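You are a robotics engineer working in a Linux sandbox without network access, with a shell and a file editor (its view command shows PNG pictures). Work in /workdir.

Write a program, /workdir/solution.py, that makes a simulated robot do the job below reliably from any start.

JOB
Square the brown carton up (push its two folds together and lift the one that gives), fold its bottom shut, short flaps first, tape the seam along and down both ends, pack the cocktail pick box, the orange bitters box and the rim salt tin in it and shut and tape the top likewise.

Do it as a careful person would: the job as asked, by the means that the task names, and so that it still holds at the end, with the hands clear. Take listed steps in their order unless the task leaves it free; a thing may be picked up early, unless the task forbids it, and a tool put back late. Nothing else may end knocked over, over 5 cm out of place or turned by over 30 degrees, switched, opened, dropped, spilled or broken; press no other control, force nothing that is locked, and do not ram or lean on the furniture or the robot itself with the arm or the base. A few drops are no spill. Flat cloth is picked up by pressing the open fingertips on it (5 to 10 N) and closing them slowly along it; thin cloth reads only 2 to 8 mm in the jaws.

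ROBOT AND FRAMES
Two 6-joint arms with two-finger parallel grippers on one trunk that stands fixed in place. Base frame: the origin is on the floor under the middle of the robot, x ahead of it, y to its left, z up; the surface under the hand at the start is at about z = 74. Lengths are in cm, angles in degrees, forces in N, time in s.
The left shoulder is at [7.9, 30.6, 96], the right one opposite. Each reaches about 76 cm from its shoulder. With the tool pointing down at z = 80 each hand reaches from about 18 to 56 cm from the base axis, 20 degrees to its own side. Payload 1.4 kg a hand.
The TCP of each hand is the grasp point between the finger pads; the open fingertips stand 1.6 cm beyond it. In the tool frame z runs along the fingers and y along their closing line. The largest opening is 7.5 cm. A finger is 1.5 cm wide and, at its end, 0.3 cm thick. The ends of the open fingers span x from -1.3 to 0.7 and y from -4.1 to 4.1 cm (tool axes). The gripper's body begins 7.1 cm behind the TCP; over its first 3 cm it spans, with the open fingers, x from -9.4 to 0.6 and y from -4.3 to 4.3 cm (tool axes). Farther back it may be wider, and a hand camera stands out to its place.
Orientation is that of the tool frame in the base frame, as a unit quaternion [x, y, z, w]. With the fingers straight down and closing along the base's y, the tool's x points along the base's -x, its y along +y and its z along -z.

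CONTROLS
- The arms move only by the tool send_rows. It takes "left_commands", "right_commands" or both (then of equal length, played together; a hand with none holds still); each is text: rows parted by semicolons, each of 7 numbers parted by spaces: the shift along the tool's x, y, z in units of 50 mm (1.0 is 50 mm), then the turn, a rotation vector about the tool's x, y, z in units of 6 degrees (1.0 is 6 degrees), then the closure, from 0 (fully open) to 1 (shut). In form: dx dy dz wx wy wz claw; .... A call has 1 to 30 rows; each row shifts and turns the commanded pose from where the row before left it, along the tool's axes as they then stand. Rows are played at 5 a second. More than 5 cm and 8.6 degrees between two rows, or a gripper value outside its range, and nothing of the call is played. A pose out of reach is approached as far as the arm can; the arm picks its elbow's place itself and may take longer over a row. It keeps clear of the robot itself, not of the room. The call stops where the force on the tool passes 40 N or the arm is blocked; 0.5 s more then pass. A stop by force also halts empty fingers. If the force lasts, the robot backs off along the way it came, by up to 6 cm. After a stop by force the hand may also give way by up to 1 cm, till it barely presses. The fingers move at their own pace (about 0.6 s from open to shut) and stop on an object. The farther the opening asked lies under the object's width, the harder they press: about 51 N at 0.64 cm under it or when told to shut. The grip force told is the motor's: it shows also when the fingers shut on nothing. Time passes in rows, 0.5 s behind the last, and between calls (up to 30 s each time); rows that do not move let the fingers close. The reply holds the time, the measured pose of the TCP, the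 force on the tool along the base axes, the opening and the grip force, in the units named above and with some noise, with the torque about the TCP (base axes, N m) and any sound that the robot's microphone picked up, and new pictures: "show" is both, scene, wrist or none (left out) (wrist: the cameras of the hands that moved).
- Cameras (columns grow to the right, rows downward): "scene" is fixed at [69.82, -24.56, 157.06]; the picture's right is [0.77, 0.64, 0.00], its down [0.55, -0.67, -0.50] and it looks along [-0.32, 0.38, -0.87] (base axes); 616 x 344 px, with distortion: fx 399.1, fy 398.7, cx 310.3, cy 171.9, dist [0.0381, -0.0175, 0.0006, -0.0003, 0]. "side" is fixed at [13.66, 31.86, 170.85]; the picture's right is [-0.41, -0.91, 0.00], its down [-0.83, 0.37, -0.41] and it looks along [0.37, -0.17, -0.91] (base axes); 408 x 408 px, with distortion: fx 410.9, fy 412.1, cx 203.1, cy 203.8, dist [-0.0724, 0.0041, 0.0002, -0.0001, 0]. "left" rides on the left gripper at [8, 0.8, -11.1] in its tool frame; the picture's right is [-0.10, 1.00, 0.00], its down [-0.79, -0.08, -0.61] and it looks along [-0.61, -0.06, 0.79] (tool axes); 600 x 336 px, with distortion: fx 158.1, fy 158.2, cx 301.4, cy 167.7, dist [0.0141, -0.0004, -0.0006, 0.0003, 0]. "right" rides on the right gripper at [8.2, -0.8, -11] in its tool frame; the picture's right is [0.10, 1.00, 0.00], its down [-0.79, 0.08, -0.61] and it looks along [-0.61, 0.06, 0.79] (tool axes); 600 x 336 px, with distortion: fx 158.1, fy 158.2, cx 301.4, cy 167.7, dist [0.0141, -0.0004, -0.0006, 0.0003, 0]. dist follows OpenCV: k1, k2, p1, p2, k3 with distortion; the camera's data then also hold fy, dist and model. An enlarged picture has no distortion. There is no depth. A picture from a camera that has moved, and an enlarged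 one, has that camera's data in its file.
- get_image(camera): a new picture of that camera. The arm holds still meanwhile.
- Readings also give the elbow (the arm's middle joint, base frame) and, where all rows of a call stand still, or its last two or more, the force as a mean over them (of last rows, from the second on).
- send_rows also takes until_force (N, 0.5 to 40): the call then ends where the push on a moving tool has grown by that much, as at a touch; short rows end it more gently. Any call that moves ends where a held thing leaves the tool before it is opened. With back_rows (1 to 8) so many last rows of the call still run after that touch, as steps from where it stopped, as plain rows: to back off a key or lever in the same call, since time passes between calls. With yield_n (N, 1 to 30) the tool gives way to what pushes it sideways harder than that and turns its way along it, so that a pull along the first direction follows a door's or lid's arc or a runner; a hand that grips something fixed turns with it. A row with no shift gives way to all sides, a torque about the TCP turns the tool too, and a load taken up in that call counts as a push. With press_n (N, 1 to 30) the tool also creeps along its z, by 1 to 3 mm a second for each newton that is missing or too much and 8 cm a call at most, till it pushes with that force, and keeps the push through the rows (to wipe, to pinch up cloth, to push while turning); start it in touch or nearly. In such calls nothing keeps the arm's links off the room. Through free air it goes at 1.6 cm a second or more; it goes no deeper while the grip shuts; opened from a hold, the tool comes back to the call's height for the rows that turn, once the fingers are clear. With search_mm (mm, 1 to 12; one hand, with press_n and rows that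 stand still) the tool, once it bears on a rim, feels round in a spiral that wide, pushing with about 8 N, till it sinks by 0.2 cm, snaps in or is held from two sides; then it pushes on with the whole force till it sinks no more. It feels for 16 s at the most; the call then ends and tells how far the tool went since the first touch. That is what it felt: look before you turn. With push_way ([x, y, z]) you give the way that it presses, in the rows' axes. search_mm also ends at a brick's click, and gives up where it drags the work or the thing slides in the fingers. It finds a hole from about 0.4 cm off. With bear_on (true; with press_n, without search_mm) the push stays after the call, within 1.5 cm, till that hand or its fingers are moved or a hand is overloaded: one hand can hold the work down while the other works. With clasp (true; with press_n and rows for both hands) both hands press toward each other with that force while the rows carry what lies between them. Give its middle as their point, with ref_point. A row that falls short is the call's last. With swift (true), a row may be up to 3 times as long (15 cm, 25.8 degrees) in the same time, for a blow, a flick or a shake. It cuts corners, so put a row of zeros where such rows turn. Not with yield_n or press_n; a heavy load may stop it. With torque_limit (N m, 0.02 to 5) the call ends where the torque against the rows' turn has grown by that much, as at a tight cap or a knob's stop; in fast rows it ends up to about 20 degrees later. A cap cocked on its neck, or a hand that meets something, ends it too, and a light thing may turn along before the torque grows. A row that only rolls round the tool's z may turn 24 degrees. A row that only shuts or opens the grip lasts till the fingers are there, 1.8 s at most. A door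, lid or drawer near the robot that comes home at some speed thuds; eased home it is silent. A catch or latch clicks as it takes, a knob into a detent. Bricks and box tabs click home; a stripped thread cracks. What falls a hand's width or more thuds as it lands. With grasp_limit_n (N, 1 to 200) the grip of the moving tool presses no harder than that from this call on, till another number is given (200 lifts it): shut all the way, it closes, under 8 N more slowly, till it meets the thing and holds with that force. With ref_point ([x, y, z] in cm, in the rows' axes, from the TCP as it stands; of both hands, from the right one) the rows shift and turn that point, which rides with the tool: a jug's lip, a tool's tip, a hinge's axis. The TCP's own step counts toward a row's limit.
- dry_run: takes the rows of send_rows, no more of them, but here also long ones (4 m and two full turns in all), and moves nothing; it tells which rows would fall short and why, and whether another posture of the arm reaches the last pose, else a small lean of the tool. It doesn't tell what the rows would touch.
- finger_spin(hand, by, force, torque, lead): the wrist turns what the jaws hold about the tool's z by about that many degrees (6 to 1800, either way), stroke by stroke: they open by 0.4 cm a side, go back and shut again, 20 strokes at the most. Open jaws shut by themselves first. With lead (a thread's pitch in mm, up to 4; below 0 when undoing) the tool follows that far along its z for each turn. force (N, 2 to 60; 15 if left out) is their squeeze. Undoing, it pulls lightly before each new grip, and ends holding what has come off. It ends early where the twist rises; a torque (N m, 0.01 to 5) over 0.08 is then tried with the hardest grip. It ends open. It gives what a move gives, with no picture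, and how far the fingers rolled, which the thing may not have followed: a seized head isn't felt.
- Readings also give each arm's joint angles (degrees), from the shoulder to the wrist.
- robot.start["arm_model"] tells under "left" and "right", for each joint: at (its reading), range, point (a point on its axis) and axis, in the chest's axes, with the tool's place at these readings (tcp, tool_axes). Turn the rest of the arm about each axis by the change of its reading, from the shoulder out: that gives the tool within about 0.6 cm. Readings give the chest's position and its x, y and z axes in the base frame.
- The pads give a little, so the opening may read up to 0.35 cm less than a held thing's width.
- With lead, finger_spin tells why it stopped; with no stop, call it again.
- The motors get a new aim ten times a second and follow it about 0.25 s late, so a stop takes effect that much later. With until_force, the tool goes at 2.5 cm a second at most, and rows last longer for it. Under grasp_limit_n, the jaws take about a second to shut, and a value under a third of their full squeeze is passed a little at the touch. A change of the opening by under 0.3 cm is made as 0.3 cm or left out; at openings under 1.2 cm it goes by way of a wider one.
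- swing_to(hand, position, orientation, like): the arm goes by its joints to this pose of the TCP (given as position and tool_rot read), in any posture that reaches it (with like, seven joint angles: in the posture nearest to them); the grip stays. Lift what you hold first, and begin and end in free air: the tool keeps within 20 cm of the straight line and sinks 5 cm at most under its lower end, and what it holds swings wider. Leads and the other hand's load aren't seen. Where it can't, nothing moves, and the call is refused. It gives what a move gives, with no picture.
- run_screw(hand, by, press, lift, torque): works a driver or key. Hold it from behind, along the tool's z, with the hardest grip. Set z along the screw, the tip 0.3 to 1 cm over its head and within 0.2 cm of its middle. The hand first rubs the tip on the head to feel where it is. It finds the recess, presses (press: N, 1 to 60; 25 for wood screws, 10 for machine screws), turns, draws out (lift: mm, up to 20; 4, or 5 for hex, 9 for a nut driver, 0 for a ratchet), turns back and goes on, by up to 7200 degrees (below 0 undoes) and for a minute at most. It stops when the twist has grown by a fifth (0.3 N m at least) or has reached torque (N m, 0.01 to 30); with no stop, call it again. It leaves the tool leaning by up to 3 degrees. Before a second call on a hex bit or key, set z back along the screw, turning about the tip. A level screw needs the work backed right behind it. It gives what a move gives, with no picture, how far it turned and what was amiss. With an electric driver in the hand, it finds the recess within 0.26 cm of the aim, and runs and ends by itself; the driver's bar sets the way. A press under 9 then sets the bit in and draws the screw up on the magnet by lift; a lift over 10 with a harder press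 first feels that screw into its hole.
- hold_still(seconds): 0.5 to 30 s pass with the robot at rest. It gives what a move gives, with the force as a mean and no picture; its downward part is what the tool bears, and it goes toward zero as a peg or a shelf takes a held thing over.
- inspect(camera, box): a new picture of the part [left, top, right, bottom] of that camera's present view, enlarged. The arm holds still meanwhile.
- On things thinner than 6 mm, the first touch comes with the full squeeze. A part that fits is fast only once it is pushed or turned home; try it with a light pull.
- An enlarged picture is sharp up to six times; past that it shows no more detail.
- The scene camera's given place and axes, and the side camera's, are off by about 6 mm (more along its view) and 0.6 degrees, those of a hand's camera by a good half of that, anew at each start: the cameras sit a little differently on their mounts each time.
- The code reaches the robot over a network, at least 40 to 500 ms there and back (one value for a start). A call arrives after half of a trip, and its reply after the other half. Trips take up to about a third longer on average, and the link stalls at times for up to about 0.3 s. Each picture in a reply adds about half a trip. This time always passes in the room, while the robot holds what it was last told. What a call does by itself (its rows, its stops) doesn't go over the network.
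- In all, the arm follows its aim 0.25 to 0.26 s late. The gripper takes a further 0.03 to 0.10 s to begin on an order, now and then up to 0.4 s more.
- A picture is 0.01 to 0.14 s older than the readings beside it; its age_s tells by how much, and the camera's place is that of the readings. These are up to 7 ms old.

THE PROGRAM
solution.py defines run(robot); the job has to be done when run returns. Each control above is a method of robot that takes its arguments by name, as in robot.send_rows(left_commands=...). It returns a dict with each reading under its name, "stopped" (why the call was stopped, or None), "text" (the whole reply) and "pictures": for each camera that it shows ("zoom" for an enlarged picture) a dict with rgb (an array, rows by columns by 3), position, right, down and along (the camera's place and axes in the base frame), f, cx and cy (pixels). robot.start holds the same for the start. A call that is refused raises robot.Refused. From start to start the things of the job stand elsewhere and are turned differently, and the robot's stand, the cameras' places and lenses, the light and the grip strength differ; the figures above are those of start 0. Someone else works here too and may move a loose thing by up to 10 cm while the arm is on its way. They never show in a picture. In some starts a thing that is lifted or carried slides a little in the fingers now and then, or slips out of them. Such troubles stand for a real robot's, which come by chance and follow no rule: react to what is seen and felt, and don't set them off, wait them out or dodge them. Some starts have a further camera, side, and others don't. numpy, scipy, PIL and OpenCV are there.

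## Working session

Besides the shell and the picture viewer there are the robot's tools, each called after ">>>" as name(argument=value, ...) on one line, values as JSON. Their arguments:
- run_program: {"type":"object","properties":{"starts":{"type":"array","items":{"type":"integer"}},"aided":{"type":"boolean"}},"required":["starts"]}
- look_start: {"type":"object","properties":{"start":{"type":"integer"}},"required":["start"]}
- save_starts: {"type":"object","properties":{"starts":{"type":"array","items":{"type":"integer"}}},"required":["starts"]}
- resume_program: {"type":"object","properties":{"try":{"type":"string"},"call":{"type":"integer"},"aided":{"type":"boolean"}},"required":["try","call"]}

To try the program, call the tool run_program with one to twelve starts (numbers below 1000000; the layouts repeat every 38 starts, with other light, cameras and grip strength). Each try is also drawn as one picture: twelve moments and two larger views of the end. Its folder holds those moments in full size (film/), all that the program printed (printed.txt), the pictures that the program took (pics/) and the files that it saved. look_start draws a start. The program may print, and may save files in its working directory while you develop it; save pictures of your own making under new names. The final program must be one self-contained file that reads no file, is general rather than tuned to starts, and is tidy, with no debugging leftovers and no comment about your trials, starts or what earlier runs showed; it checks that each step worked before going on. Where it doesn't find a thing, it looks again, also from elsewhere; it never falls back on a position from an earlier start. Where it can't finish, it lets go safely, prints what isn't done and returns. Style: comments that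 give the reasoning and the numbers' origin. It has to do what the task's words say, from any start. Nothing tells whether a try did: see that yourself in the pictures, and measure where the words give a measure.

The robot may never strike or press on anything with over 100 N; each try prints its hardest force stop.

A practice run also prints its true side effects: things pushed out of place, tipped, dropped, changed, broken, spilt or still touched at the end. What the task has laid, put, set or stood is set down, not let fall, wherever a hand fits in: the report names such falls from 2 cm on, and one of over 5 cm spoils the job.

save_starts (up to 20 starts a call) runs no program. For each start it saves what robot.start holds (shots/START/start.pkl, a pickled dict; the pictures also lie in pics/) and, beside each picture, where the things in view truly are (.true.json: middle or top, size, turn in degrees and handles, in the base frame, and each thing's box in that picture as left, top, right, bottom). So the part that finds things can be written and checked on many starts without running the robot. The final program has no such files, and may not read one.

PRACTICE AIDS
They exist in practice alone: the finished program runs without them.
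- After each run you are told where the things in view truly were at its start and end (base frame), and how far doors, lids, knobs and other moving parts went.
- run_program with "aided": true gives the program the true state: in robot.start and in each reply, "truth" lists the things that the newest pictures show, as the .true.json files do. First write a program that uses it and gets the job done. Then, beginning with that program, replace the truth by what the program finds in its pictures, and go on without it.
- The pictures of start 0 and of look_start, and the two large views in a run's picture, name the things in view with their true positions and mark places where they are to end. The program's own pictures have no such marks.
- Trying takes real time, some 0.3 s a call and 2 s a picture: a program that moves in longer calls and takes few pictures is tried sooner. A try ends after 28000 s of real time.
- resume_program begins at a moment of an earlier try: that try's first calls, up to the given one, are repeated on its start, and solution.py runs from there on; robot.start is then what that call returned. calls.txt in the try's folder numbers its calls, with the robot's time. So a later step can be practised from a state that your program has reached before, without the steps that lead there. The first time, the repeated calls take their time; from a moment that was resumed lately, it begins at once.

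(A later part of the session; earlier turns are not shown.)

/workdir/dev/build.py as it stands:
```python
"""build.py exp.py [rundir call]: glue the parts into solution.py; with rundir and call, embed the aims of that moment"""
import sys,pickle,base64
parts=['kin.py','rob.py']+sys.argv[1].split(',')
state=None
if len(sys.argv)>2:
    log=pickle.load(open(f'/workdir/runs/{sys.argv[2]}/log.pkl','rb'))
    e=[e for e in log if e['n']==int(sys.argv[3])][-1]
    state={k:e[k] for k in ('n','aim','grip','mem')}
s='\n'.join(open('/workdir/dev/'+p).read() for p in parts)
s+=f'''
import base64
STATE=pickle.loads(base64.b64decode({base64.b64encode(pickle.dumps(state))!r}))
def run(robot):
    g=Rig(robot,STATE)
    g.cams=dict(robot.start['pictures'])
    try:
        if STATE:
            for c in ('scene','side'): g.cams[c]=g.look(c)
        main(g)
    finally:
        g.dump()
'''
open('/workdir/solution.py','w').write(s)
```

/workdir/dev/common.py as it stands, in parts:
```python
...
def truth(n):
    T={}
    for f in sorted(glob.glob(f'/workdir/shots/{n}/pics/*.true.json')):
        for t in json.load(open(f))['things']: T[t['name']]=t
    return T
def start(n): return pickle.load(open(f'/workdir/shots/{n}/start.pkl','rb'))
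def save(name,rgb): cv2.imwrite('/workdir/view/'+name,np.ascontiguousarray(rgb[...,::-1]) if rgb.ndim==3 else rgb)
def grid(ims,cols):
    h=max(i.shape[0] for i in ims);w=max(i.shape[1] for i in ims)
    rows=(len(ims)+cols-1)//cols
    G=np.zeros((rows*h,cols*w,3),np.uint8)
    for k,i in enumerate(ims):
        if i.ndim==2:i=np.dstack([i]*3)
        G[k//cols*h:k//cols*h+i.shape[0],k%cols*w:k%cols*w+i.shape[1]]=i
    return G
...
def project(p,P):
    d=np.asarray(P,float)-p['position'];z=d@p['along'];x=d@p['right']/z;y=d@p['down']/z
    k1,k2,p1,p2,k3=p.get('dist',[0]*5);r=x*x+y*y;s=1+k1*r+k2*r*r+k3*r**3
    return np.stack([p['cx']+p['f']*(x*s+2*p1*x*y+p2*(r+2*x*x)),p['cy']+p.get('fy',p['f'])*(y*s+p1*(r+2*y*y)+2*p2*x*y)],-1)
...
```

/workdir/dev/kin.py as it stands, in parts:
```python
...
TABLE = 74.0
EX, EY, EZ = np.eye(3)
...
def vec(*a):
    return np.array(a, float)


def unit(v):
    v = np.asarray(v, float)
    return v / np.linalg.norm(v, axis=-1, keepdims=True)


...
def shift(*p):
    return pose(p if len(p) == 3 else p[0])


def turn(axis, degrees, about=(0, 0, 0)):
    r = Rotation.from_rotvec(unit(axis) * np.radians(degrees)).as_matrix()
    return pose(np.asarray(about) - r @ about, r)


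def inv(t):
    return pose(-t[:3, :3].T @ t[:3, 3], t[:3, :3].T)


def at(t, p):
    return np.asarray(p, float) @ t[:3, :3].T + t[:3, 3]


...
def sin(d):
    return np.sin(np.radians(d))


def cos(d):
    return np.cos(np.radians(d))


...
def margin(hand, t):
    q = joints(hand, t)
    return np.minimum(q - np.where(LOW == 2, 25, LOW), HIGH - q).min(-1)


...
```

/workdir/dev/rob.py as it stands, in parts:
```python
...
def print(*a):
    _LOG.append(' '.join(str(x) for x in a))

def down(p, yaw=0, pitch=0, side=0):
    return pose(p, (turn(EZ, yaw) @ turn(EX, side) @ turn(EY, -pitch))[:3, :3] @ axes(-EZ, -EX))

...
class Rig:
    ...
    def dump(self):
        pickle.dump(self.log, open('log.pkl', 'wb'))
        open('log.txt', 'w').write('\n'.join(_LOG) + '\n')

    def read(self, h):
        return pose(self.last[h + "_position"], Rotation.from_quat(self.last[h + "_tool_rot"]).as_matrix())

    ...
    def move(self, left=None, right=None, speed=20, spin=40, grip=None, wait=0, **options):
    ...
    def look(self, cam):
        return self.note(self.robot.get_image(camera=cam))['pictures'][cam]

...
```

>>> resume_program(try="030_start21", call=188, aided=true)

```text
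start 21: the program ran to its end; ended at 333 s after 17 calls; force stops 0; side effects: tape gun is still touched; picture: runs/034_start21/film.png
truly, at the start (base frame, cm): brown carton middle [34.8, 12.3, 74.2], turned -90.0 degrees; cocktail pick box middle [43.9, 40.0, 76.0], turned -80.0 degrees; brown carton inside top [30.3, 12.3, 81.8], turned -90.0 degrees; orange bitters box middle [52.8, 41.5, 76.9], turned -80.0 degrees; rim salt tin middle [34.7, 38.4, 76.8], turned -80.0 degrees; brown carton back bottom flap middle [25.9, -2.7, 75.1], turned to 0.0 degrees (shut 90.0, open 0.0); brown carton back wall middle [34.8, -2.7, 75.1], turned to 178.0 degrees (shut 90.0, open 0.0); brown carton front bottom flap middle [25.9, 12.3, 74.2], turned to 0.0 degrees (shut 90.0, open 0.0); brown carton left bottom flap middle [26.3, 15.3, 74.8], turned to 0.0 degrees (shut 90.0, open 0.0); brown carton left wall middle [34.8, 15.3, 74.8], turned to 2.0 degrees (shut 90.0, open 0.0); brown carton back top flap middle [43.7, -2.7, 75.1], turned to 0.0 degrees (shut 90.0, open 0.0); brown carton front top flap middle [43.7, 12.3, 74.2], turned to 0.0 degrees (shut 90.0, open 0.0); brown carton left top flap middle [43.3, 15.3, 74.8], turned to 0.0 degrees (shut 90.0, open 0.0); red tape gun middle [37.3, -28.9, 77.8], turned 0.0 degrees; tape gun board middle [37.8, -29.2, 74.4], turned -90.0 degrees; gift board middle [43.4, 39.9, 74.4], turned -80.0 degrees
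truly, at the end (base frame, cm): brown carton middle [27.2, 1.4, 86.6], turned -67.0 degrees; cocktail pick box middle [43.9, 40.0, 76.0], turned -80.0 degrees; brown carton inside top [34.3, 4.4, 91.1], turned -67.0 degrees; orange bitters box middle [52.8, 41.5, 76.9], turned -80.0 degrees; rim salt tin middle [34.7, 38.4, 76.8], turned -80.0 degrees; red tape gun middle [30.4, 14.7, 111.7], turned 116.0 degrees; brown carton left bottom flap middle [31.6, 10.5, 91.3], turned to 90.2 degrees (shut 90.0, open 0.0); gift board middle [43.4, 39.9, 74.4], turned -80.0 degrees; brown carton front bottom flap middle [30.7, 2.9, 91.7], turned to 90.3 degrees (shut 90.0, open 0.0); brown carton back bottom flap middle [38.0, 5.6, 91.7], turned to 90.3 degrees (shut 90.0, open 0.0); brown carton right bottom flap middle [37.1, -2.1, 91.2], turned to 92.1 degrees (shut 90.0, open 0.0); brown carton left wall middle [30.2, 14.1, 86.6], turned to 88.8 degrees (shut 90.0, open 0.0); brown carton back wall middle [41.5, 7.1, 86.6], turned to 91.2 degrees (shut 90.0, open 0.0); brown carton right wall middle [38.5, -5.6, 86.6], turned to 88.8 degrees (shut 90.0, open 0.0); brown carton left top flap middle [30.2, 14.1, 78.2], turned to -0.0 degrees (shut 90.0, open 0.0); brown carton front top flap middle [27.3, 1.4, 77.8], turned to 1.5 degrees (shut 90.0, open 0.0)
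truly, parts that move: brown carton back bottom flap turns from 90 (shut) to 0 (open) degrees: 0 at the start, 0 to 90.3 on the way, 90.3 at the end; brown carton back wall turns from 90 (shut) to 0 (open) degrees: 178 at the start, 91.2 to 178 on the way, 91.2 at the end; brown carton front bottom flap turns from 90 (shut) to 0 (open) degrees: 0 at the start, 0 to 90.3 on the way, 90.3 at the end; brown carton left bottom flap turns from 90 (shut) to 0 (open) degrees: 0 at the start, 0 to 90.3 on the way, 90.2 at the end; brown carton left wall turns from 90 (shut) to 0 (open) degrees: 2 at the start, 2 to 88.8 on the way, 88.8 at the end; brown carton back top flap turns from 90 (shut) to 0 (open) degrees: 0 at the start, 0 to 0.3 on the way, 0.3 at the end; brown carton front top flap turns from 90 (shut) to 0 (open) degrees: 0 at the start, 0 to 1.5 on the way, 1.5 at the end; brown carton left top flap turns from 90 (shut) to 0 (open) degrees: 0 at the start, 0 to 0 on the way, -0 at the end
```

```bash
cd /workdir/dev; ./F zoom 4 0 99 0.7 | cut -c1-110
```

```text
/workdir/runs/034_start21
191 (9.5, 4, -30) |r d -0.0 0.8 -0.9 r2 F 0 4 -4 w2.2 |C 27.2 1.4 86.6 y -67.0 t 90 W 88.8 b 90 92 90 90 t 0 -
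     roller read [10.02 -0.59  4.07]
  ! 192 {'heard': 'snap'}
192 (18, 6, 10) |r d 0.3 0.8 -1.6 r5 F -0 -2 -6 w2.2 |C 27.2 1.4 86.6 y -67.0 t 90 W 88.8 b 90 92 90 90 t 0 - 
     roller read [18.44 -0.23  5.89]
195 (18, 7, 45) |r d 0.5 0.7 -2.7 r8 F 0 2 -4 w2.2 |C 27.2 1.4 86.6 y -67.0 t 90 W 88.8 b 90 92 90 90 t 0 - - 
     roller read [18.34 -0.1   6.44]
196 (18, 8, 65) |r d 0.7 0.6 -2.6 r9 F 0 0 -3 w2.2 |C 27.2 1.4 86.6 y -67.0 t 90 W 88.8 b 90 92 90 90 t - - 2 
     roller read [18.28 -0.25  7.67]
199 (18, 10, 85) |r d 0.8 1.0 -2.7 r9 F -0 0 -2 w2.2 |C 27.2 1.4 86.6 y -67.0 t 90 W 88.8 b 90 92 90 90 t - 0 
     roller read [18.63 -0.35  9.71]
  ! margin right [ 55.14  22.19 153.59 -91.35 -32.14 102.76]
200 (18, 12, 100) |r d 0.7 1.0 -2.2 r8 F -1 -1 -2 w2.2 |C 27.2 1.4 86.6 y -67.0 t 90 W 88.8 b 90 92 90 90 t - 
     roller read [18.55 -0.23 12.39]
  ! margin right [ 55.6   19.6  153.18 -88.34 -32.59 100.88]
203 (24, 14, 50) |r d 0.4 0.9 -2.1 r7 F -1 -2 -5 w2.2 |C 27.2 1.4 86.6 y -67.0 t 90 W 88.8 b 90 92 90 90 t 0 -
     roller read [24.75  0.1  14.34]
8
```

View /workdir/view/p.png

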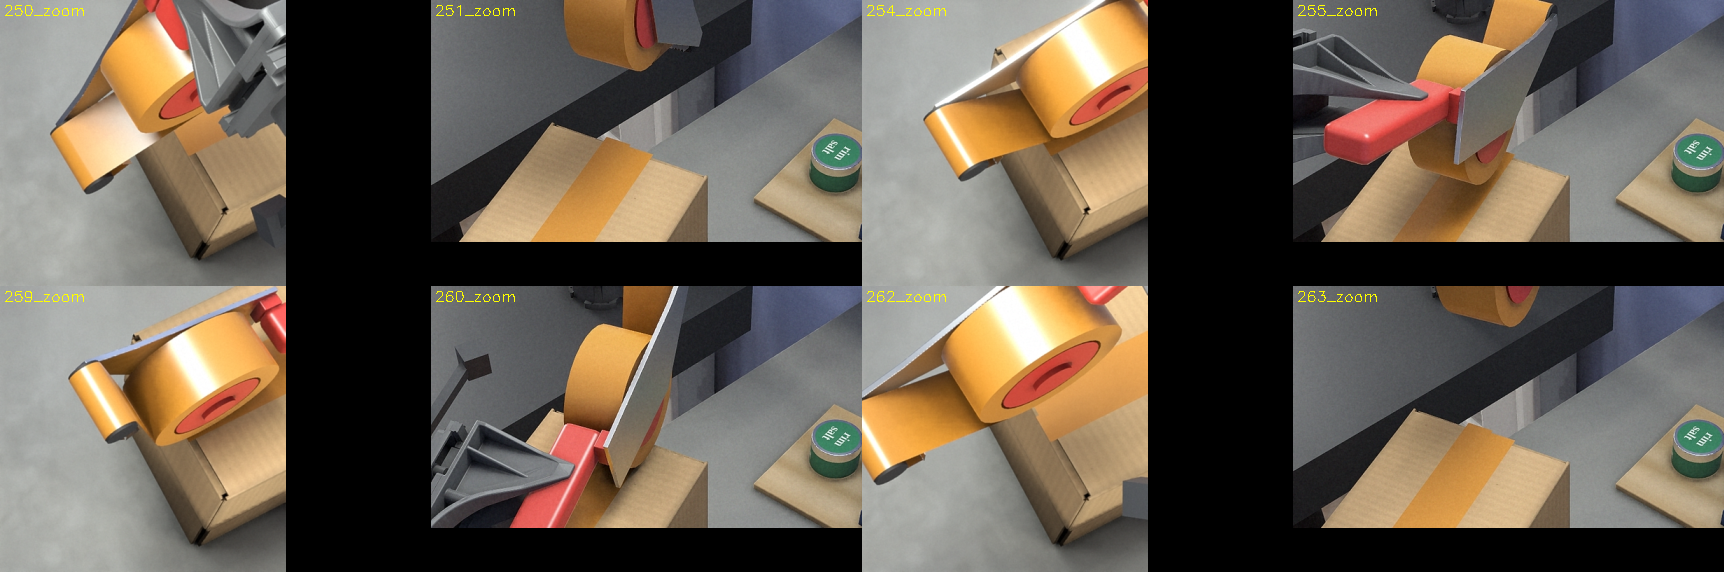

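```bash
cd /workdir
ls runs/034_start21/pics | head -12; cat runs/034_start21/pics/250_zoom.json; echo; cat shots/3/pics/000_right.json; echo; python3 -c "
import json
for c in ('right','left'):
  for t in json.load(open(f'/workdir/shots/3/pics/000_{c}.true.json'))['things']: print(c,t['name'],t.get('box'))
"; cd dev; python3 -c "
from common import *
save('p.png',grid([start(n)['pictures'][c]['rgb'] for n in (0,3,12) for c in ('left','right')],2))"
```

```text
245_left.json
245_left.png
246_scene.json
246_scene.png
247_side.json
247_side.png
250_zoom.json
250_zoom.png
251_zoom.json
251_zoom.png
254_zoom.json
254_zoom.png
{"position": [2.25, 26.81, 174.66], "right": [-0.0713, -0.9975, 0.0], "down": [-0.9245, 0.0661, -0.3755], "along": [0.3746, -0.0268, -0.9268], "f": 1568.3, "cx": 60.6, "cy": 112.3, "age_s": 0.036}
{"position": [22.85, -25.59, 110.47], "right": [-0.1013, 0.9948, 0.0057], "down": [0.7858, 0.0765, 0.6137], "along": [0.6102, 0.0666, -0.7895], "f": 158.1, "cx": 301.4, "cy": 167.7, "fy": 158.2, "dist": [0.0141, -0.0004, -0.0006, 0.0003, 0], "model": "radial", "age_s": 0.03}
right cocktail pick box [378, 190, 391, 200]
right brown carton inside None
right orange bitters box [336, 204, 339, 217]
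right rim salt tin [381, 165, 408, 188]
right brown carton back wall [232, -4, 352, 116]
right brown carton back top flap [208, 13, 309, 134]
right brown carton left bottom flap [350, 60, 409, 138]
right brown carton right top flap None
right brown carton front top flap [285, 115, 318, 170]
right brown carton front bottom flap [351, 56, 409, 119]
right brown carton left wall [311, 86, 377, 156]
right brown carton left top flap [287, 116, 340, 170]
right brown carton back bottom flap [306, -4, 390, 84]
right gift board [326, 146, 425, 212]
right carton leaflet [-18, 100, 276, 311]
right red tape gun None
left cocktail pick box [262, 182, 296, 204]
left brown carton inside None
left orange bitters box [262, 202, 286, 224]
left rim salt tin [268, 159, 293, 185]
left brown carton back wall [-20, -11, 162, 115]
left brown carton back top flap [-19, 19, 142, 138]
left brown carton left bottom flap [161, 35, 259, 131]
left brown carton right top flap None
left brown carton front top flap [134, 114, 146, 137]
left brown carton front bottom flap [136, -5, 261, 105]
left brown carton left wall [144, 75, 240, 156]
left brown carton left top flap [136, 115, 217, 172]
left brown carton back bottom flap [50, -8, 175, 72]
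left gift board [251, 140, 318, 219]
left carton leaflet [-18, 134, 182, 326]
left red tape gun None
```

View /workdir/view/p.png

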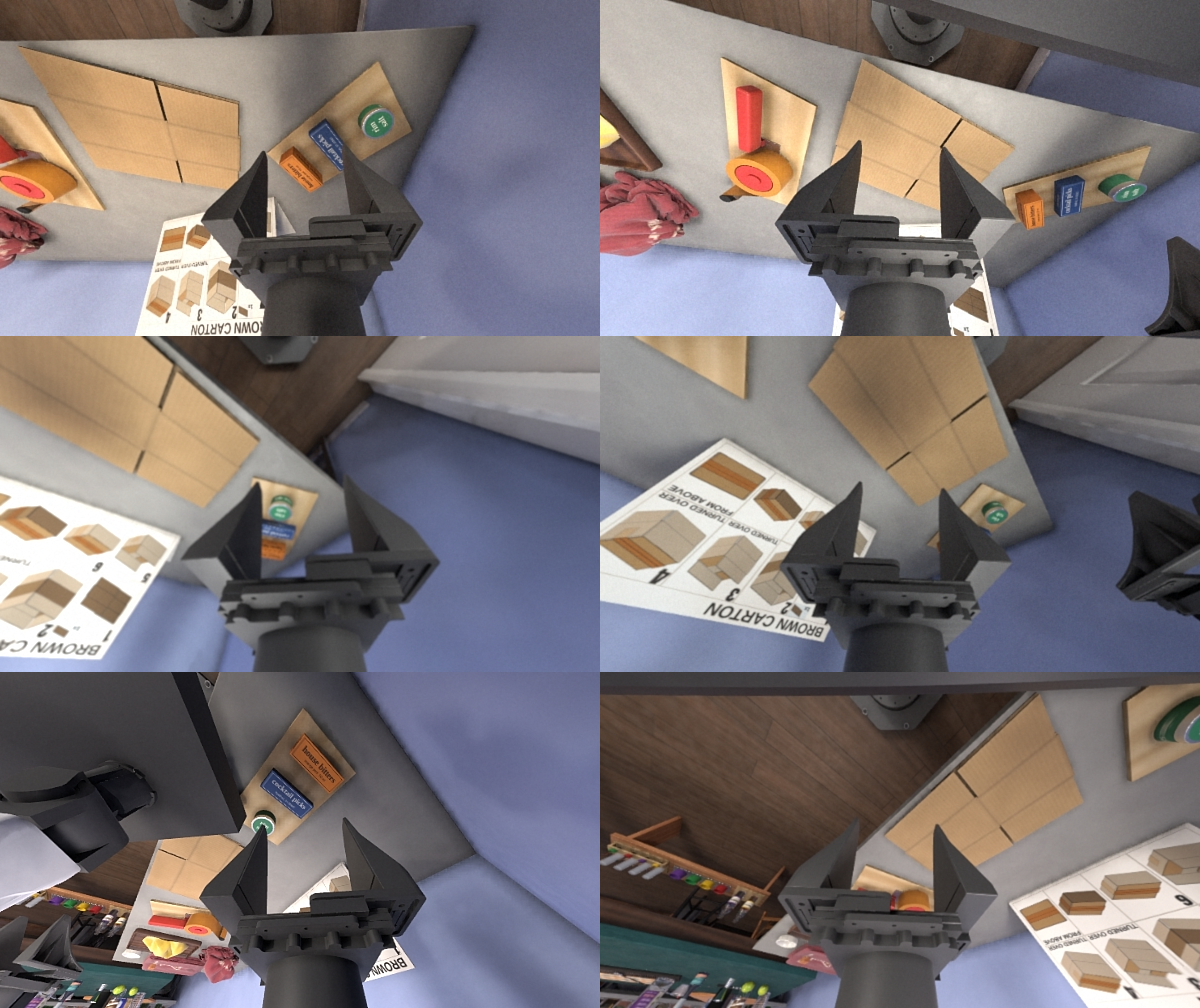

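```bash
cd /workdir/dev; cat > lay.py <<'E'
from common import *
def rect(c,yaw,a,b):
    R=np.array([[np.cos(np.radians(yaw)),-np.sin(np.radians(yaw))],[np.sin(np.radians(yaw)),np.cos(np.radians(yaw))]])
    return np.array(c[:2])+np.array([[a,b],[-a,b],[-a,-b],[a,-b]])/2@R.T
ims=[];res=2
for n in range(38):
    s=start(n);T=truth(n)
    ys=np.arange(85,-75,-1/res);xs=np.arange(95,-15,-1/res)
    P=np.stack(np.broadcast_arrays(xs[:,None],ys[None,:],74.),-1)
    im=np.zeros(P.shape,np.uint8)
    for c in ('left','right','side','scene'):
        if c not in s['pictures']: continue
        p=s['pictures'][c]
        for k in ('position','right','down','along'): p[k]=np.array(p[k])
        uv=project(p,P).astype(np.float32)
        d=P-p['position']; ok=(d@p['along'])>.35*np.linalg.norm(d,axis=-1)
        o=cv2.remap(p['rgb'],uv[...,0],uv[...,1],cv2.INTER_LINEAR)
        H,W=p['rgb'].shape[:2]
        ok&=(uv[...,0]>0)&(uv[...,0]<W-1)&(uv[...,1]>0)&(uv[...,1]<H-1)
        im[ok]=o[ok]
    px=lambda q:np.int32(np.c_[(85-q[:,1])*res,(95-q[:,0])*res])
    for k in ('gift board','tape gun board','carton leaflet'):
        if k in T: cv2.polylines(im,[px(rect(T[k]['centre'],T[k]['yaw'],*T[k]['size'][:2]))],True,(255,0,255))
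    cv2.polylines(im,[px(rect((3,0),0,24,86))],True,(0,255,255))
    cv2.circle(im,tuple(px(np.array([[40,0]]))[0].tolist()),2,(0,255,0),-1)
    cv2.putText(im,str(n)+('s' if 'side' in s['pictures'] else ''),(3,15),0,.5,(255,255,0))
    ims.append(im)
    if 'carton leaflet' in T: print(n,T['carton leaflet']['centre'],T['carton leaflet']['yaw'],end='; ')
save('p.png',grid(ims,6))
E
python3 lay.py
```

```text
3 [56.0, -53.5, 87.3] -131.0; 9 [50.1, -49.7, 87.3] -142.0; 35 [52.1, -49.1, 87.3] -140.0; 
```

View /workdir/view/p.png

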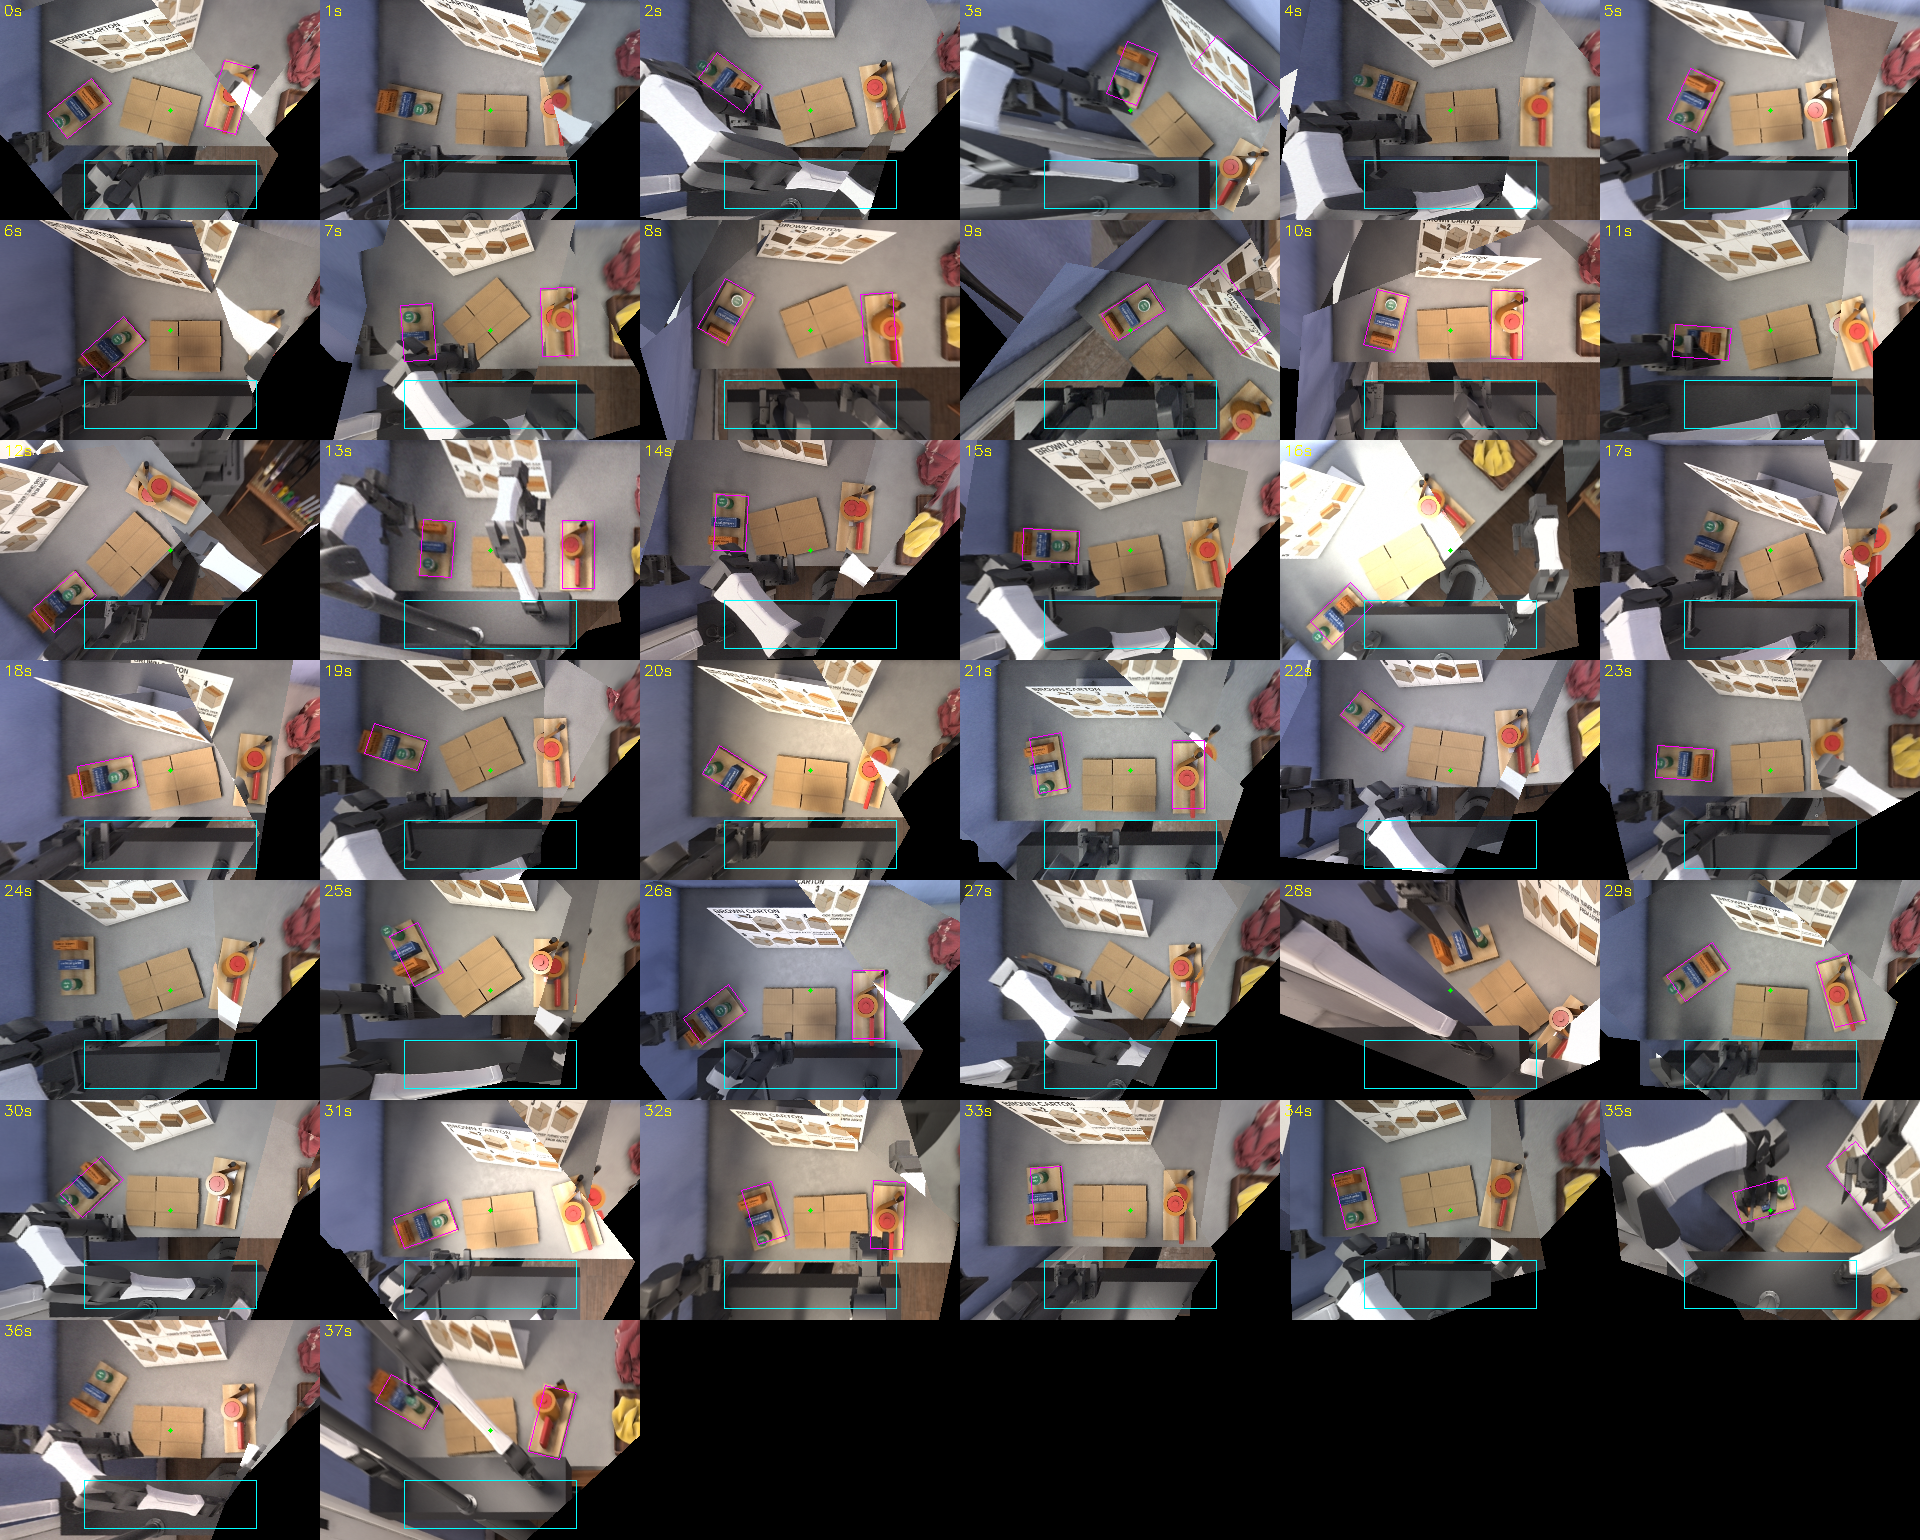

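```bash
cd /workdir/dev; cat > cal0.py <<'E'
"""camera pose errors from truth models"""
from common import *
from kin import *
from scipy.ndimage import map_coordinates, gaussian_filter
np.set_printoptions(precision=1,suppress=True,linewidth=200)
def seg(a,b,step=1.):
    a,b=vec(*a),vec(*b);n=max(2,int(np.linalg.norm(b-a)/step))
    s=(np.arange(n)+.5)/n
    return a+s[:,None]*(b-a),np.tile(unit(b-a),(n,1))
def poly(T,pts):
    pts=at(T,pts);r=[seg(pts[i],pts[(i+1)%len(pts)]) for i in range(len(pts))]
    return np.concatenate([x[0] for x in r]),np.concatenate([x[1] for x in r])
def model(T):
    out=[]
    c=T['brown carton'];F=shift(*c['centre'][:2],74)@turn(EZ,c['yaw']+90)
    out.append(poly(F,[(12.7,10.7,.3),(-12.7,10.7,.3),(-12.7,-25.6,.8),(12.7,-25.6,.8)]))
    for k in ('gift board','tape gun board'):
        if k in T:
            t=T[k];a,b=t['size'][0]/2,t['size'][1]/2
            out.append(poly(shift(t['centre'])@turn(EZ,t['yaw']),[(a,b,0),(-a,b,0),(-a,-b,0),(a,-b,0)]))
    return np.concatenate([x[0] for x in out]),np.concatenate([x[1] for x in out])
def warm(rgb):
    f=rgb.astype(np.float32)+8
    return gaussian_filter((f[...,0]-f[...,2])/(f[...,0]+f[...,2]),.7)
def moved(p,x):
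    R=Rotation.from_rotvec(x[3:],degrees=True).as_matrix()
    q=dict(p);q['position']=p['position']+x[:3]
    for k in ('right','down','along'): q[k]=R@p[k]
    return q
def fit(p,P,D):
    for k in ('position','right','down','along'): p[k]=np.array(p[k],float)
    w=warm(p['rgb']);H,W=w.shape
    d=P-p['position'];ok=d@p['along']>.3*np.linalg.norm(d,axis=1);P,D=P[ok],D[ok]
    inn=np.cross(EZ,D)
    def geo(x):
        q=moved(p,x);uv=project(q,P);t=unit(project(q,P+.1*D)-uv);n=np.c_[-t[:,1],t[:,0]]
        n*=np.sign(((project(q,P+.1*inn)-uv)*n).sum(1))[:,None];return uv,n
    S=lambda uv:map_coordinates(w,[uv[...,1],uv[...,0]],order=1,cval=np.nan)
    best=None
    for rx in range(-8,9,2):
      for ry in range(-8,9,2):
        for rz in range(-8,9,2):
            x=vec(0,0,0,rx,ry,rz);uv,n=geo(x);s=np.nansum(np.clip(S(uv+4*n)-S(uv-4*n),-.1,.1))
            if best is None or s>best[0]:best=s,x
    x=best[1]
    for r in (8,6,4,3,2,2):
        uv,n=geo(x);o=np.arange(-r,r+.1,.25)
        Q=uv[:,None]+o[None,:,None]*n[:,None];g=np.nan_to_num(S(Q+n[:,None])-S(Q-n[:,None]))
        e=o[g.argmax(1)];ok=g.max(1)>.04
        J=np.stack([((geo(x+1e-2*np.eye(6)[i])[0]-uv)*n).sum(1)*100 for i in range(6)],1)
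        dx=np.zeros(6);pr=np.diag([1/4]*3+[1/100]*3)
        for _ in range(8):
            wt=ok/(1+((e-J@dx)/(r/4))**2)**2
            A=J.T@(J*wt[:,None])+pr;dx=np.linalg.solve(A,J.T@(wt*e)-pr@x)
        x=x+dx
    return x,wt.sum(),np.sqrt(np.diag(np.linalg.inv(A)))
if __name__=='__main__':
  for n in range(0,24):
    s=start(n);P,D=model(truth(n));line=str(n)
    for c in ('left','right'):
        p=s['pictures'][c];x,k,sd=fit(p,P,D)
        tcp=np.array(s[c+'_position']);R=Rotation.from_rotvec(x[3:],degrees=True)
        line+=f' | cam {x[:3]} rot {x[3:]} tcp {x[:3]+R.apply(tcp-p["position"])-(tcp-p["position"])} n{k:.0f} sd{sd[:3].max():.1f}'
    print(line)
E
python3 cal0.py
```

```text
0 | cam [ 0.7 -0.   0.4] rot [-3.   2.8  4.2] tcp [ 0.2 -0.   0.1] n100 sd0.1 | cam [ 1.6 -2.6  0.3] rot [-2.   2.4  6.5] tcp [ 1.  -2.1 -0.1] n98 sd0.1
1 | cam [ 0.6 -0.1 -0.8] rot [ 0.4  0.4 -1.5] tcp [ 0.5 -0.2 -0.9] n58 sd0.6 | cam [ 0.1 -0.7  0.2] rot [ 2.9 -1.  -1.7] tcp [ 0.4 -0.4  0.3] n54 sd0.6
2 | cam [1.2 0.1 1.1] rot [0.2 2.  0.1] tcp [0.9 0.2 0.8] n72 sd0.4 | cam [0.6 0.2 0.9] rot [0.7 0.1 1.5] tcp [0.5 0.5 0.9] n74 sd0.3Traceback (most recent call last):
  File "/workdir/dev/cal0.py", line 59, in <module>
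    s=start(n);P,D=model(truth(n));line=str(n)
                   ~~~~~^^^^^^^^^^
  File "/workdir/dev/cal0.py", line 15, in model
    c=T['brown carton'];F=shift(*c['centre'][:2],74)@turn(EZ,c['yaw']+90)
      ~^^^^^^^^^^^^^^^^
KeyError: 'brown carton'
```

```bash
cd /workdir/dev; cat > e16.py <<'E'
def main(g):
    c = g.truth['brown carton']
    F = shift(c['centre'][0], c['centre'][1], TABLE) @ turn(EZ, c['yaw'] + 90)
    M = at(F, (0, -7.5, 0))
    park = dict(left=down((30, 40, 96)), right=down((30, -40, 96)))
    g.move(left=park['left'], right=park['right'])
    out = []
    for h, sg in (('right', 1), ('left', -1)):
        for d, yaw, pitch, side in (((6, 0, 20), 0, 0, 0), ((6, 0, 20), 40, 0, 0), ((0, 8, 20), 90, 0, 0), ((-3, 0, 20), 140, 0, 0), ((3, -6, 20), -60, 0, 0), ((3, 0, 14), 0, 35, 0), ((6, -4, 18), 0, 0, 40), ((6, 4, 18), 0, 0, -20),
                                    ((0, -10, 18), 0, 10, 0), ((6, 10, 18), 0, 10, 0), ((2, 0, 14), 40, 55, 0), ((6, 0, 20), 0, 0, 0)):
            T = down(M + vec(d[0], sg * d[1], d[2]), sg * yaw, pitch, sg * side)
            if margin(h, T) < 3: continue
            g.move(**{h: T}, wait=2)
            p = g.look(h); r = g.last
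            out.append(dict(h=h, p=p, read=g.read(h), q=r[h + '_joint angles'], aim=T, truth=dict(g.truth), label=(yaw, pitch, side)))
        g.move(**{h: park[h]})
    pickle.dump(out, open('views.pkl', 'wb'))
E
python3 build.py e16.py
```

```text
(no output)
```

>>> run_program(starts=[0,8,21], aided=true)

```text
start 0: the program ran to its end; ended at 43 s after 23 calls; force stops 0; side effects: none; picture: runs/035_start0/film.png
truly, at the start (base frame, cm): brown carton middle [41.3, 12.3, 74.2], turned -105.0 degrees; cocktail pick box middle [41.1, 44.8, 76.0], turned -141.0 degrees; brown carton inside top [37.0, 13.5, 81.8], turned -105.0 degrees; orange bitters box middle [46.7, 37.8, 76.9], turned -141.0 degrees; rim salt tin middle [35.3, 52.0, 76.8], turned -141.0 degrees; brown carton back bottom flap middle [28.8, 0.1, 75.1], turned to 0.0 degrees (shut 90.0, open 0.0); brown carton back wall middle [37.4, -2.2, 75.1], turned to 178.0 degrees (shut 90.0, open 0.0); gift board middle [40.8, 45.2, 74.4], turned -141.0 degrees; brown carton front bottom flap middle [32.7, 14.6, 74.2], turned to 0.0 degrees (shut 90.0, open 0.0); brown carton back top flap middle [46.0, -4.5, 75.1], turned to 0.0 degrees (shut 90.0, open 0.0); brown carton left bottom flap middle [33.9, 17.4, 74.8], turned to 0.0 degrees (shut 90.0, open 0.0); brown carton left wall middle [42.1, 15.2, 74.8], turned to 2.0 degrees (shut 90.0, open 0.0); brown carton front top flap middle [49.9, 10.0, 74.2], turned to 0.0 degrees (shut 90.0, open 0.0); brown carton left top flap middle [50.3, 13.0, 74.8], turned to 0.0 degrees (shut 90.0, open 0.0); red tape gun middle [45.7, -29.5, 77.8], turned -17.0 degrees; tape gun board middle [46.1, -29.9, 74.4], turned -107.0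 degrees
truly, at the end (base frame, cm): cocktail pick box middle [41.1, 44.8, 76.0], turned -141.0 degrees; brown carton inside top [37.0, 13.5, 81.8], turned -105.0 degrees; orange bitters box middle [46.7, 37.8, 76.9], turned -141.0 degrees; rim salt tin middle [35.3, 52.0, 76.8], turned -141.0 degrees; gift board middle [40.8, 45.2, 74.4], turned -141.0 degrees; red tape gun middle [45.7, -29.5, 77.8], turned -17.0 degrees; tape gun board middle [46.1, -29.9, 74.4], turned -107.0 degrees; brown carton left bottom flap middle [33.9, 17.4, 74.8], turned to 0.0 degrees (shut 90.0, open 0.0); brown carton front bottom flap middle [32.7, 14.6, 74.2], turned to 0.0 degrees (shut 90.0, open 0.0); brown carton left wall middle [42.1, 15.2, 74.8], turned to 2.0 degrees (shut 90.0, open 0.0); yellow glass cloth middle [42.4, -68.0, 76.8], its own corners [[45.5, -77.2, 74.8], [32.9, -71.1, 75.1], [32.5, -73.5, 74.7], [51.3, -67.8, 74.7]], 29% lying open; brown carton left top flap middle [50.3, 13.0, 74.8], turned to 0.0 degrees (shut 90.0, open 0.0); walnut tray middle [41.8, -70.2, 75.3], turned -90.0 degrees; brown carton front top flap middle [49.9, 10.0, 74.2], turned to 0.0 degrees (shut 90.0, open 0.0); brown carton right wall middle [36.6, -5.1, 74.4], turned to 2.0 degrees (shut 90.0, open 0.0); brown carton right top flap middle [44.8, -7.3, 74.4], turned to -0.0 degrees (shut 90.0, open 0.0)
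truly, parts that move: brown carton back bottom flap turns from 90 (shut) to 0 (open) degrees: 0 at the start, 0 to 0 on the way, 0 at the end; brown carton back wall turns from 90 (shut) to 0 (open) degrees: 178 at the start, 178 to 178 on the way, 178 at the end; brown carton front bottom flap turns from 90 (shut) to 0 (open) degrees: 0 at the start, 0 to 0 on the way, 0 at the end; brown carton back top flap turns from 90 (shut) to 0 (open) degrees: 0 at the start, 0 to 0 on the way, 0 at the end; brown carton left bottom flap turns from 90 (shut) to 0 (open) degrees: 0 at the start, 0 to 0 on the way, 0 at the end; brown carton left wall turns from 90 (shut) to 0 (open) degrees: 2 at the start, 2 to 2 on the way, 2 at the end; brown carton front top flap turns from 90 (shut) to 0 (open) degrees: 0 at the start, 0 to 0 on the way, 0 at the end; brown carton left top flap turns from 90 (shut) to 0 (open) degrees: 0 at the start, 0 to 0 on the way, 0 at the end

start 8: the program ran to its end; ended at 33 s after 19 calls; force stops 0; side effects: none; picture: runs/035_start8/film.png
truly, at the start (base frame, cm): brown carton middle [42.3, 2.7, 74.2], turned -69.0 degrees; cocktail pick box middle [49.1, 42.5, 76.0], turned 60.0 degrees; brown carton inside top [38.2, 1.1, 81.8], turned -69.0 degrees; orange bitters box middle [41.2, 47.0, 76.9], turned 60.0 degrees; rim salt tin middle [57.1, 37.9, 76.8], turned 60.0 degrees; brown carton left bottom flap middle [33.3, 2.5, 74.8], turned to 0.0 degrees (shut 90.0, open 0.0); brown carton front bottom flap middle [34.0, -0.4, 74.2], turned to 0.0 degrees (shut 90.0, open 0.0); brown carton left wall middle [41.3, 5.5, 74.8], turned to 2.0 degrees (shut 90.0, open 0.0); brown carton back bottom flap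 middle [39.3, -14.5, 75.1], turned to 0.0 degrees (shut 90.0, open 0.0); brown carton back wall middle [47.6, -11.4, 75.1], turned to 178.0 degrees (shut 90.0, open 0.0); brown carton left top flap middle [49.2, 8.5, 74.8], turned to 0.0 degrees (shut 90.0, open 0.0); brown carton front top flap middle [50.7, 5.8, 74.2], turned to 0.0 degrees (shut 90.0, open 0.0); gift board middle [49.5, 42.3, 74.4], turned 60.0 degrees; brown carton back top flap middle [55.9, -8.2, 75.1], turned to 0.0 degrees (shut 90.0, open 0.0); red tape gun middle [40.8, -34.2, 77.8], turned 4.0 degrees; tape gun board middle [41.3, -34.5, 74.4], turned -86.0 degrees
truly, at the end (base frame, cm): cocktail pick box middle [49.1, 42.5, 76.0], turned 60.0 degrees; brown carton inside top [38.2, 1.1, 81.8], turned -69.0 degrees; orange bitters box middle [41.2, 47.0, 76.9], turned 60.0 degrees; rim salt tin middle [57.1, 37.9, 76.8], turned 60.0 degrees; red tape gun middle [40.8, -34.2, 77.8], turned 4.0 degrees; tape gun board middle [41.3, -34.5, 74.4], turned -86.0 degrees; gift board middle [49.5, 42.3, 74.4], turned 60.0 degrees; brown carton right bottom flap middle [40.7, -17.2, 74.4], turned to -0.0 degrees (shut 90.0, open 0.0); brown carton back bottom flap middle [39.3, -14.5, 75.1], turned to 0.0 degrees (shut 90.0, open 0.0); brown carton back wall middle [47.6, -11.4, 75.1], turned to 178.0 degrees (shut 90.0, open 0.0); yellow glass cloth middle [42.4, -73.0, 76.8], its own corners [[45.5, -82.2, 74.8], [32.9, -76.1, 75.1], [32.5, -78.5, 74.7], [51.2, -72.8, 74.7]], 29% lying open; brown carton left wall middle [41.3, 5.5, 74.8], turned to 2.0 degrees (shut 90.0, open 0.0); brown carton left top flap middle [49.2, 8.5, 74.8], turned to 0.0 degrees (shut 90.0, open 0.0); walnut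 tray middle [41.8, -75.2, 75.3], turned -90.0 degrees; brown carton left bottom flap middle [33.3, 2.5, 74.8], turned to 0.0 degrees (shut 90.0, open 0.0)
truly, parts that move: brown carton left bottom flap turns from 90 (shut) to 0 (open) degrees: 0 at the start, 0 to 0 on the way, 0 at the end; brown carton front bottom flap turns from 90 (shut) to 0 (open) degrees: 0 at the start, 0 to 0 on the way, 0 at the end; brown carton left wall turns from 90 (shut) to 0 (open) degrees: 2 at the start, 2 to 2 on the way, 2 at the end; brown carton back bottom flap turns from 90 (shut) to 0 (open) degrees: 0 at the start, 0 to 0 on the way, 0 at the end; brown carton back wall turns from 90 (shut) to 0 (open) degrees: 178 at the start, 178 to 178 on the way, 178 at the end; brown carton left top flap turns from 90 (shut) to 0 (open) degrees: 0 at the start, 0 to 0 on the way, 0 at the end; brown carton front top flap turns from 90 (shut) to 0 (open) degrees: 0 at the start, 0 to 0 on the way, 0 at the end; brown carton back top flap turns from 90 (shut) to 0 (open) degrees: 0 at the start, 0 to 0 on the way, 0 at the end

start 21: the program ran to its end; ended at 50 s after 27 calls; force stops 0; side effects: none; picture: runs/035_start21/film.png
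truly, at the start (base frame, cm): brown carton middle [34.8, 12.3, 74.2], turned -90.0 degrees; cocktail pick box middle [43.9, 40.0, 76.0], turned -80.0 degrees; brown carton inside top [30.3, 12.3, 81.8], turned -90.0 degrees; orange bitters box middle [52.8, 41.5, 76.9], turned -80.0 degrees; rim salt tin middle [34.7, 38.4, 76.8], turned -80.0 degrees; brown carton back bottom flap middle [25.9, -2.7, 75.1], turned to 0.0 degrees (shut 90.0, open 0.0); brown carton back wall middle [34.8, -2.7, 75.1], turned to 178.0 degrees (shut 90.0, open 0.0); brown carton front bottom flap middle [25.9, 12.3, 74.2], turned to 0.0 degrees (shut 90.0, open 0.0); brown carton left bottom flap middle [26.3, 15.3, 74.8], turned to 0.0 degrees (shut 90.0, open 0.0); brown carton left wall middle [34.8, 15.3, 74.8], turned to 2.0 degrees (shut 90.0, open 0.0); brown carton back top flap middle [43.7, -2.7, 75.1], turned to 0.0 degrees (shut 90.0, open 0.0); brown carton front top flap middle [43.7, 12.3, 74.2], turned to 0.0 degrees (shut 90.0, open 0.0); brown carton left top flap middle [43.3, 15.3, 74.8], turned to 0.0 degrees (shut 90.0, open 0.0); red tape gun middle [37.3, -28.9, 77.8], turned 0.0 degrees; tape gun board middle [37.8, -29.2, 74.4], turned -90.0 degrees; gift board middle [43.4, 39.9, 74.4], turned -80.0 degrees
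truly, at the end (base frame, cm): cocktail pick box middle [43.9, 40.0, 76.0], turned -80.0 degrees; brown carton inside top [30.3, 12.3, 81.8], turned -90.0 degrees; orange bitters box middle [52.8, 41.5, 76.9], turned -80.0 degrees; rim salt tin middle [34.7, 38.4, 76.8], turned -80.0 degrees; red tape gun middle [37.3, -28.9, 77.8], turned 0.0 degrees; gift board middle [43.4, 39.9, 74.4], turned -80.0 degrees; tape gun board middle [37.8, -29.2, 74.4], turned -90.0 degrees; brown carton left wall middle [34.8, 15.3, 74.8], turned to 2.0 degrees (shut 90.0, open 0.0); brown carton left bottom flap middle [26.3, 15.3, 74.8], turned to 0.0 degrees (shut 90.0, open 0.0); brown carton left top flap middle [43.3, 15.3, 74.8], turned to 0.0 degrees (shut 90.0, open 0.0); brown carton front bottom flap middle [25.9, 12.3, 74.2], turned to 0.0 degrees (shut 90.0, open 0.0); yellow glass cloth middle [37.4, -68.0, 76.8], its own corners [[40.5, -77.2, 74.8], [27.9, -71.1, 75.1], [27.5, -73.5, 74.7], [46.3, -67.8, 74.7]], 29% lying open; brown carton front top flap middle [43.7, 12.3, 74.2], turned to 0.0 degrees (shut 90.0, open 0.0); walnut tray middle [36.8, -70.2, 75.3], turned -90.0 degrees; brown carton right wall middle [34.8, -5.7, 74.4], turned to 2.0 degrees (shut 90.0, open 0.0); brown carton right bottom flap middle [26.3, -5.7, 74.4], turned to -0.0 degrees (shut 90.0, open 0.0)
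truly, parts that move: brown carton back bottom flap turns from 90 (shut) to 0 (open) degrees: 0 at the start, 0 to 0 on the way, 0 at the end; brown carton back wall turns from 90 (shut) to 0 (open) degrees: 178 at the start, 178 to 178 on the way, 178 at the end; brown carton front bottom flap turns from 90 (shut) to 0 (open) degrees: 0 at the start, 0 to 0 on the way, 0 at the end; brown carton left bottom flap turns from 90 (shut) to 0 (open) degrees: 0 at the start, 0 to 0 on the way, 0 at the end; brown carton left wall turns from 90 (shut) to 0 (open) degrees: 2 at the start, 2 to 2 on the way, 2 at the end; brown carton back top flap turns from 90 (shut) to 0 (open) degrees: 0 at the start, 0 to 0 on the way, 0 at the end; brown carton front top flap turns from 90 (shut) to 0 (open) degrees: 0 at the start, 0 to 0 on the way, 0 at the end; brown carton left top flap turns from 90 (shut) to 0 (open) degrees: 0 at the start, 0 to 0 on the way, 0 at the end
```

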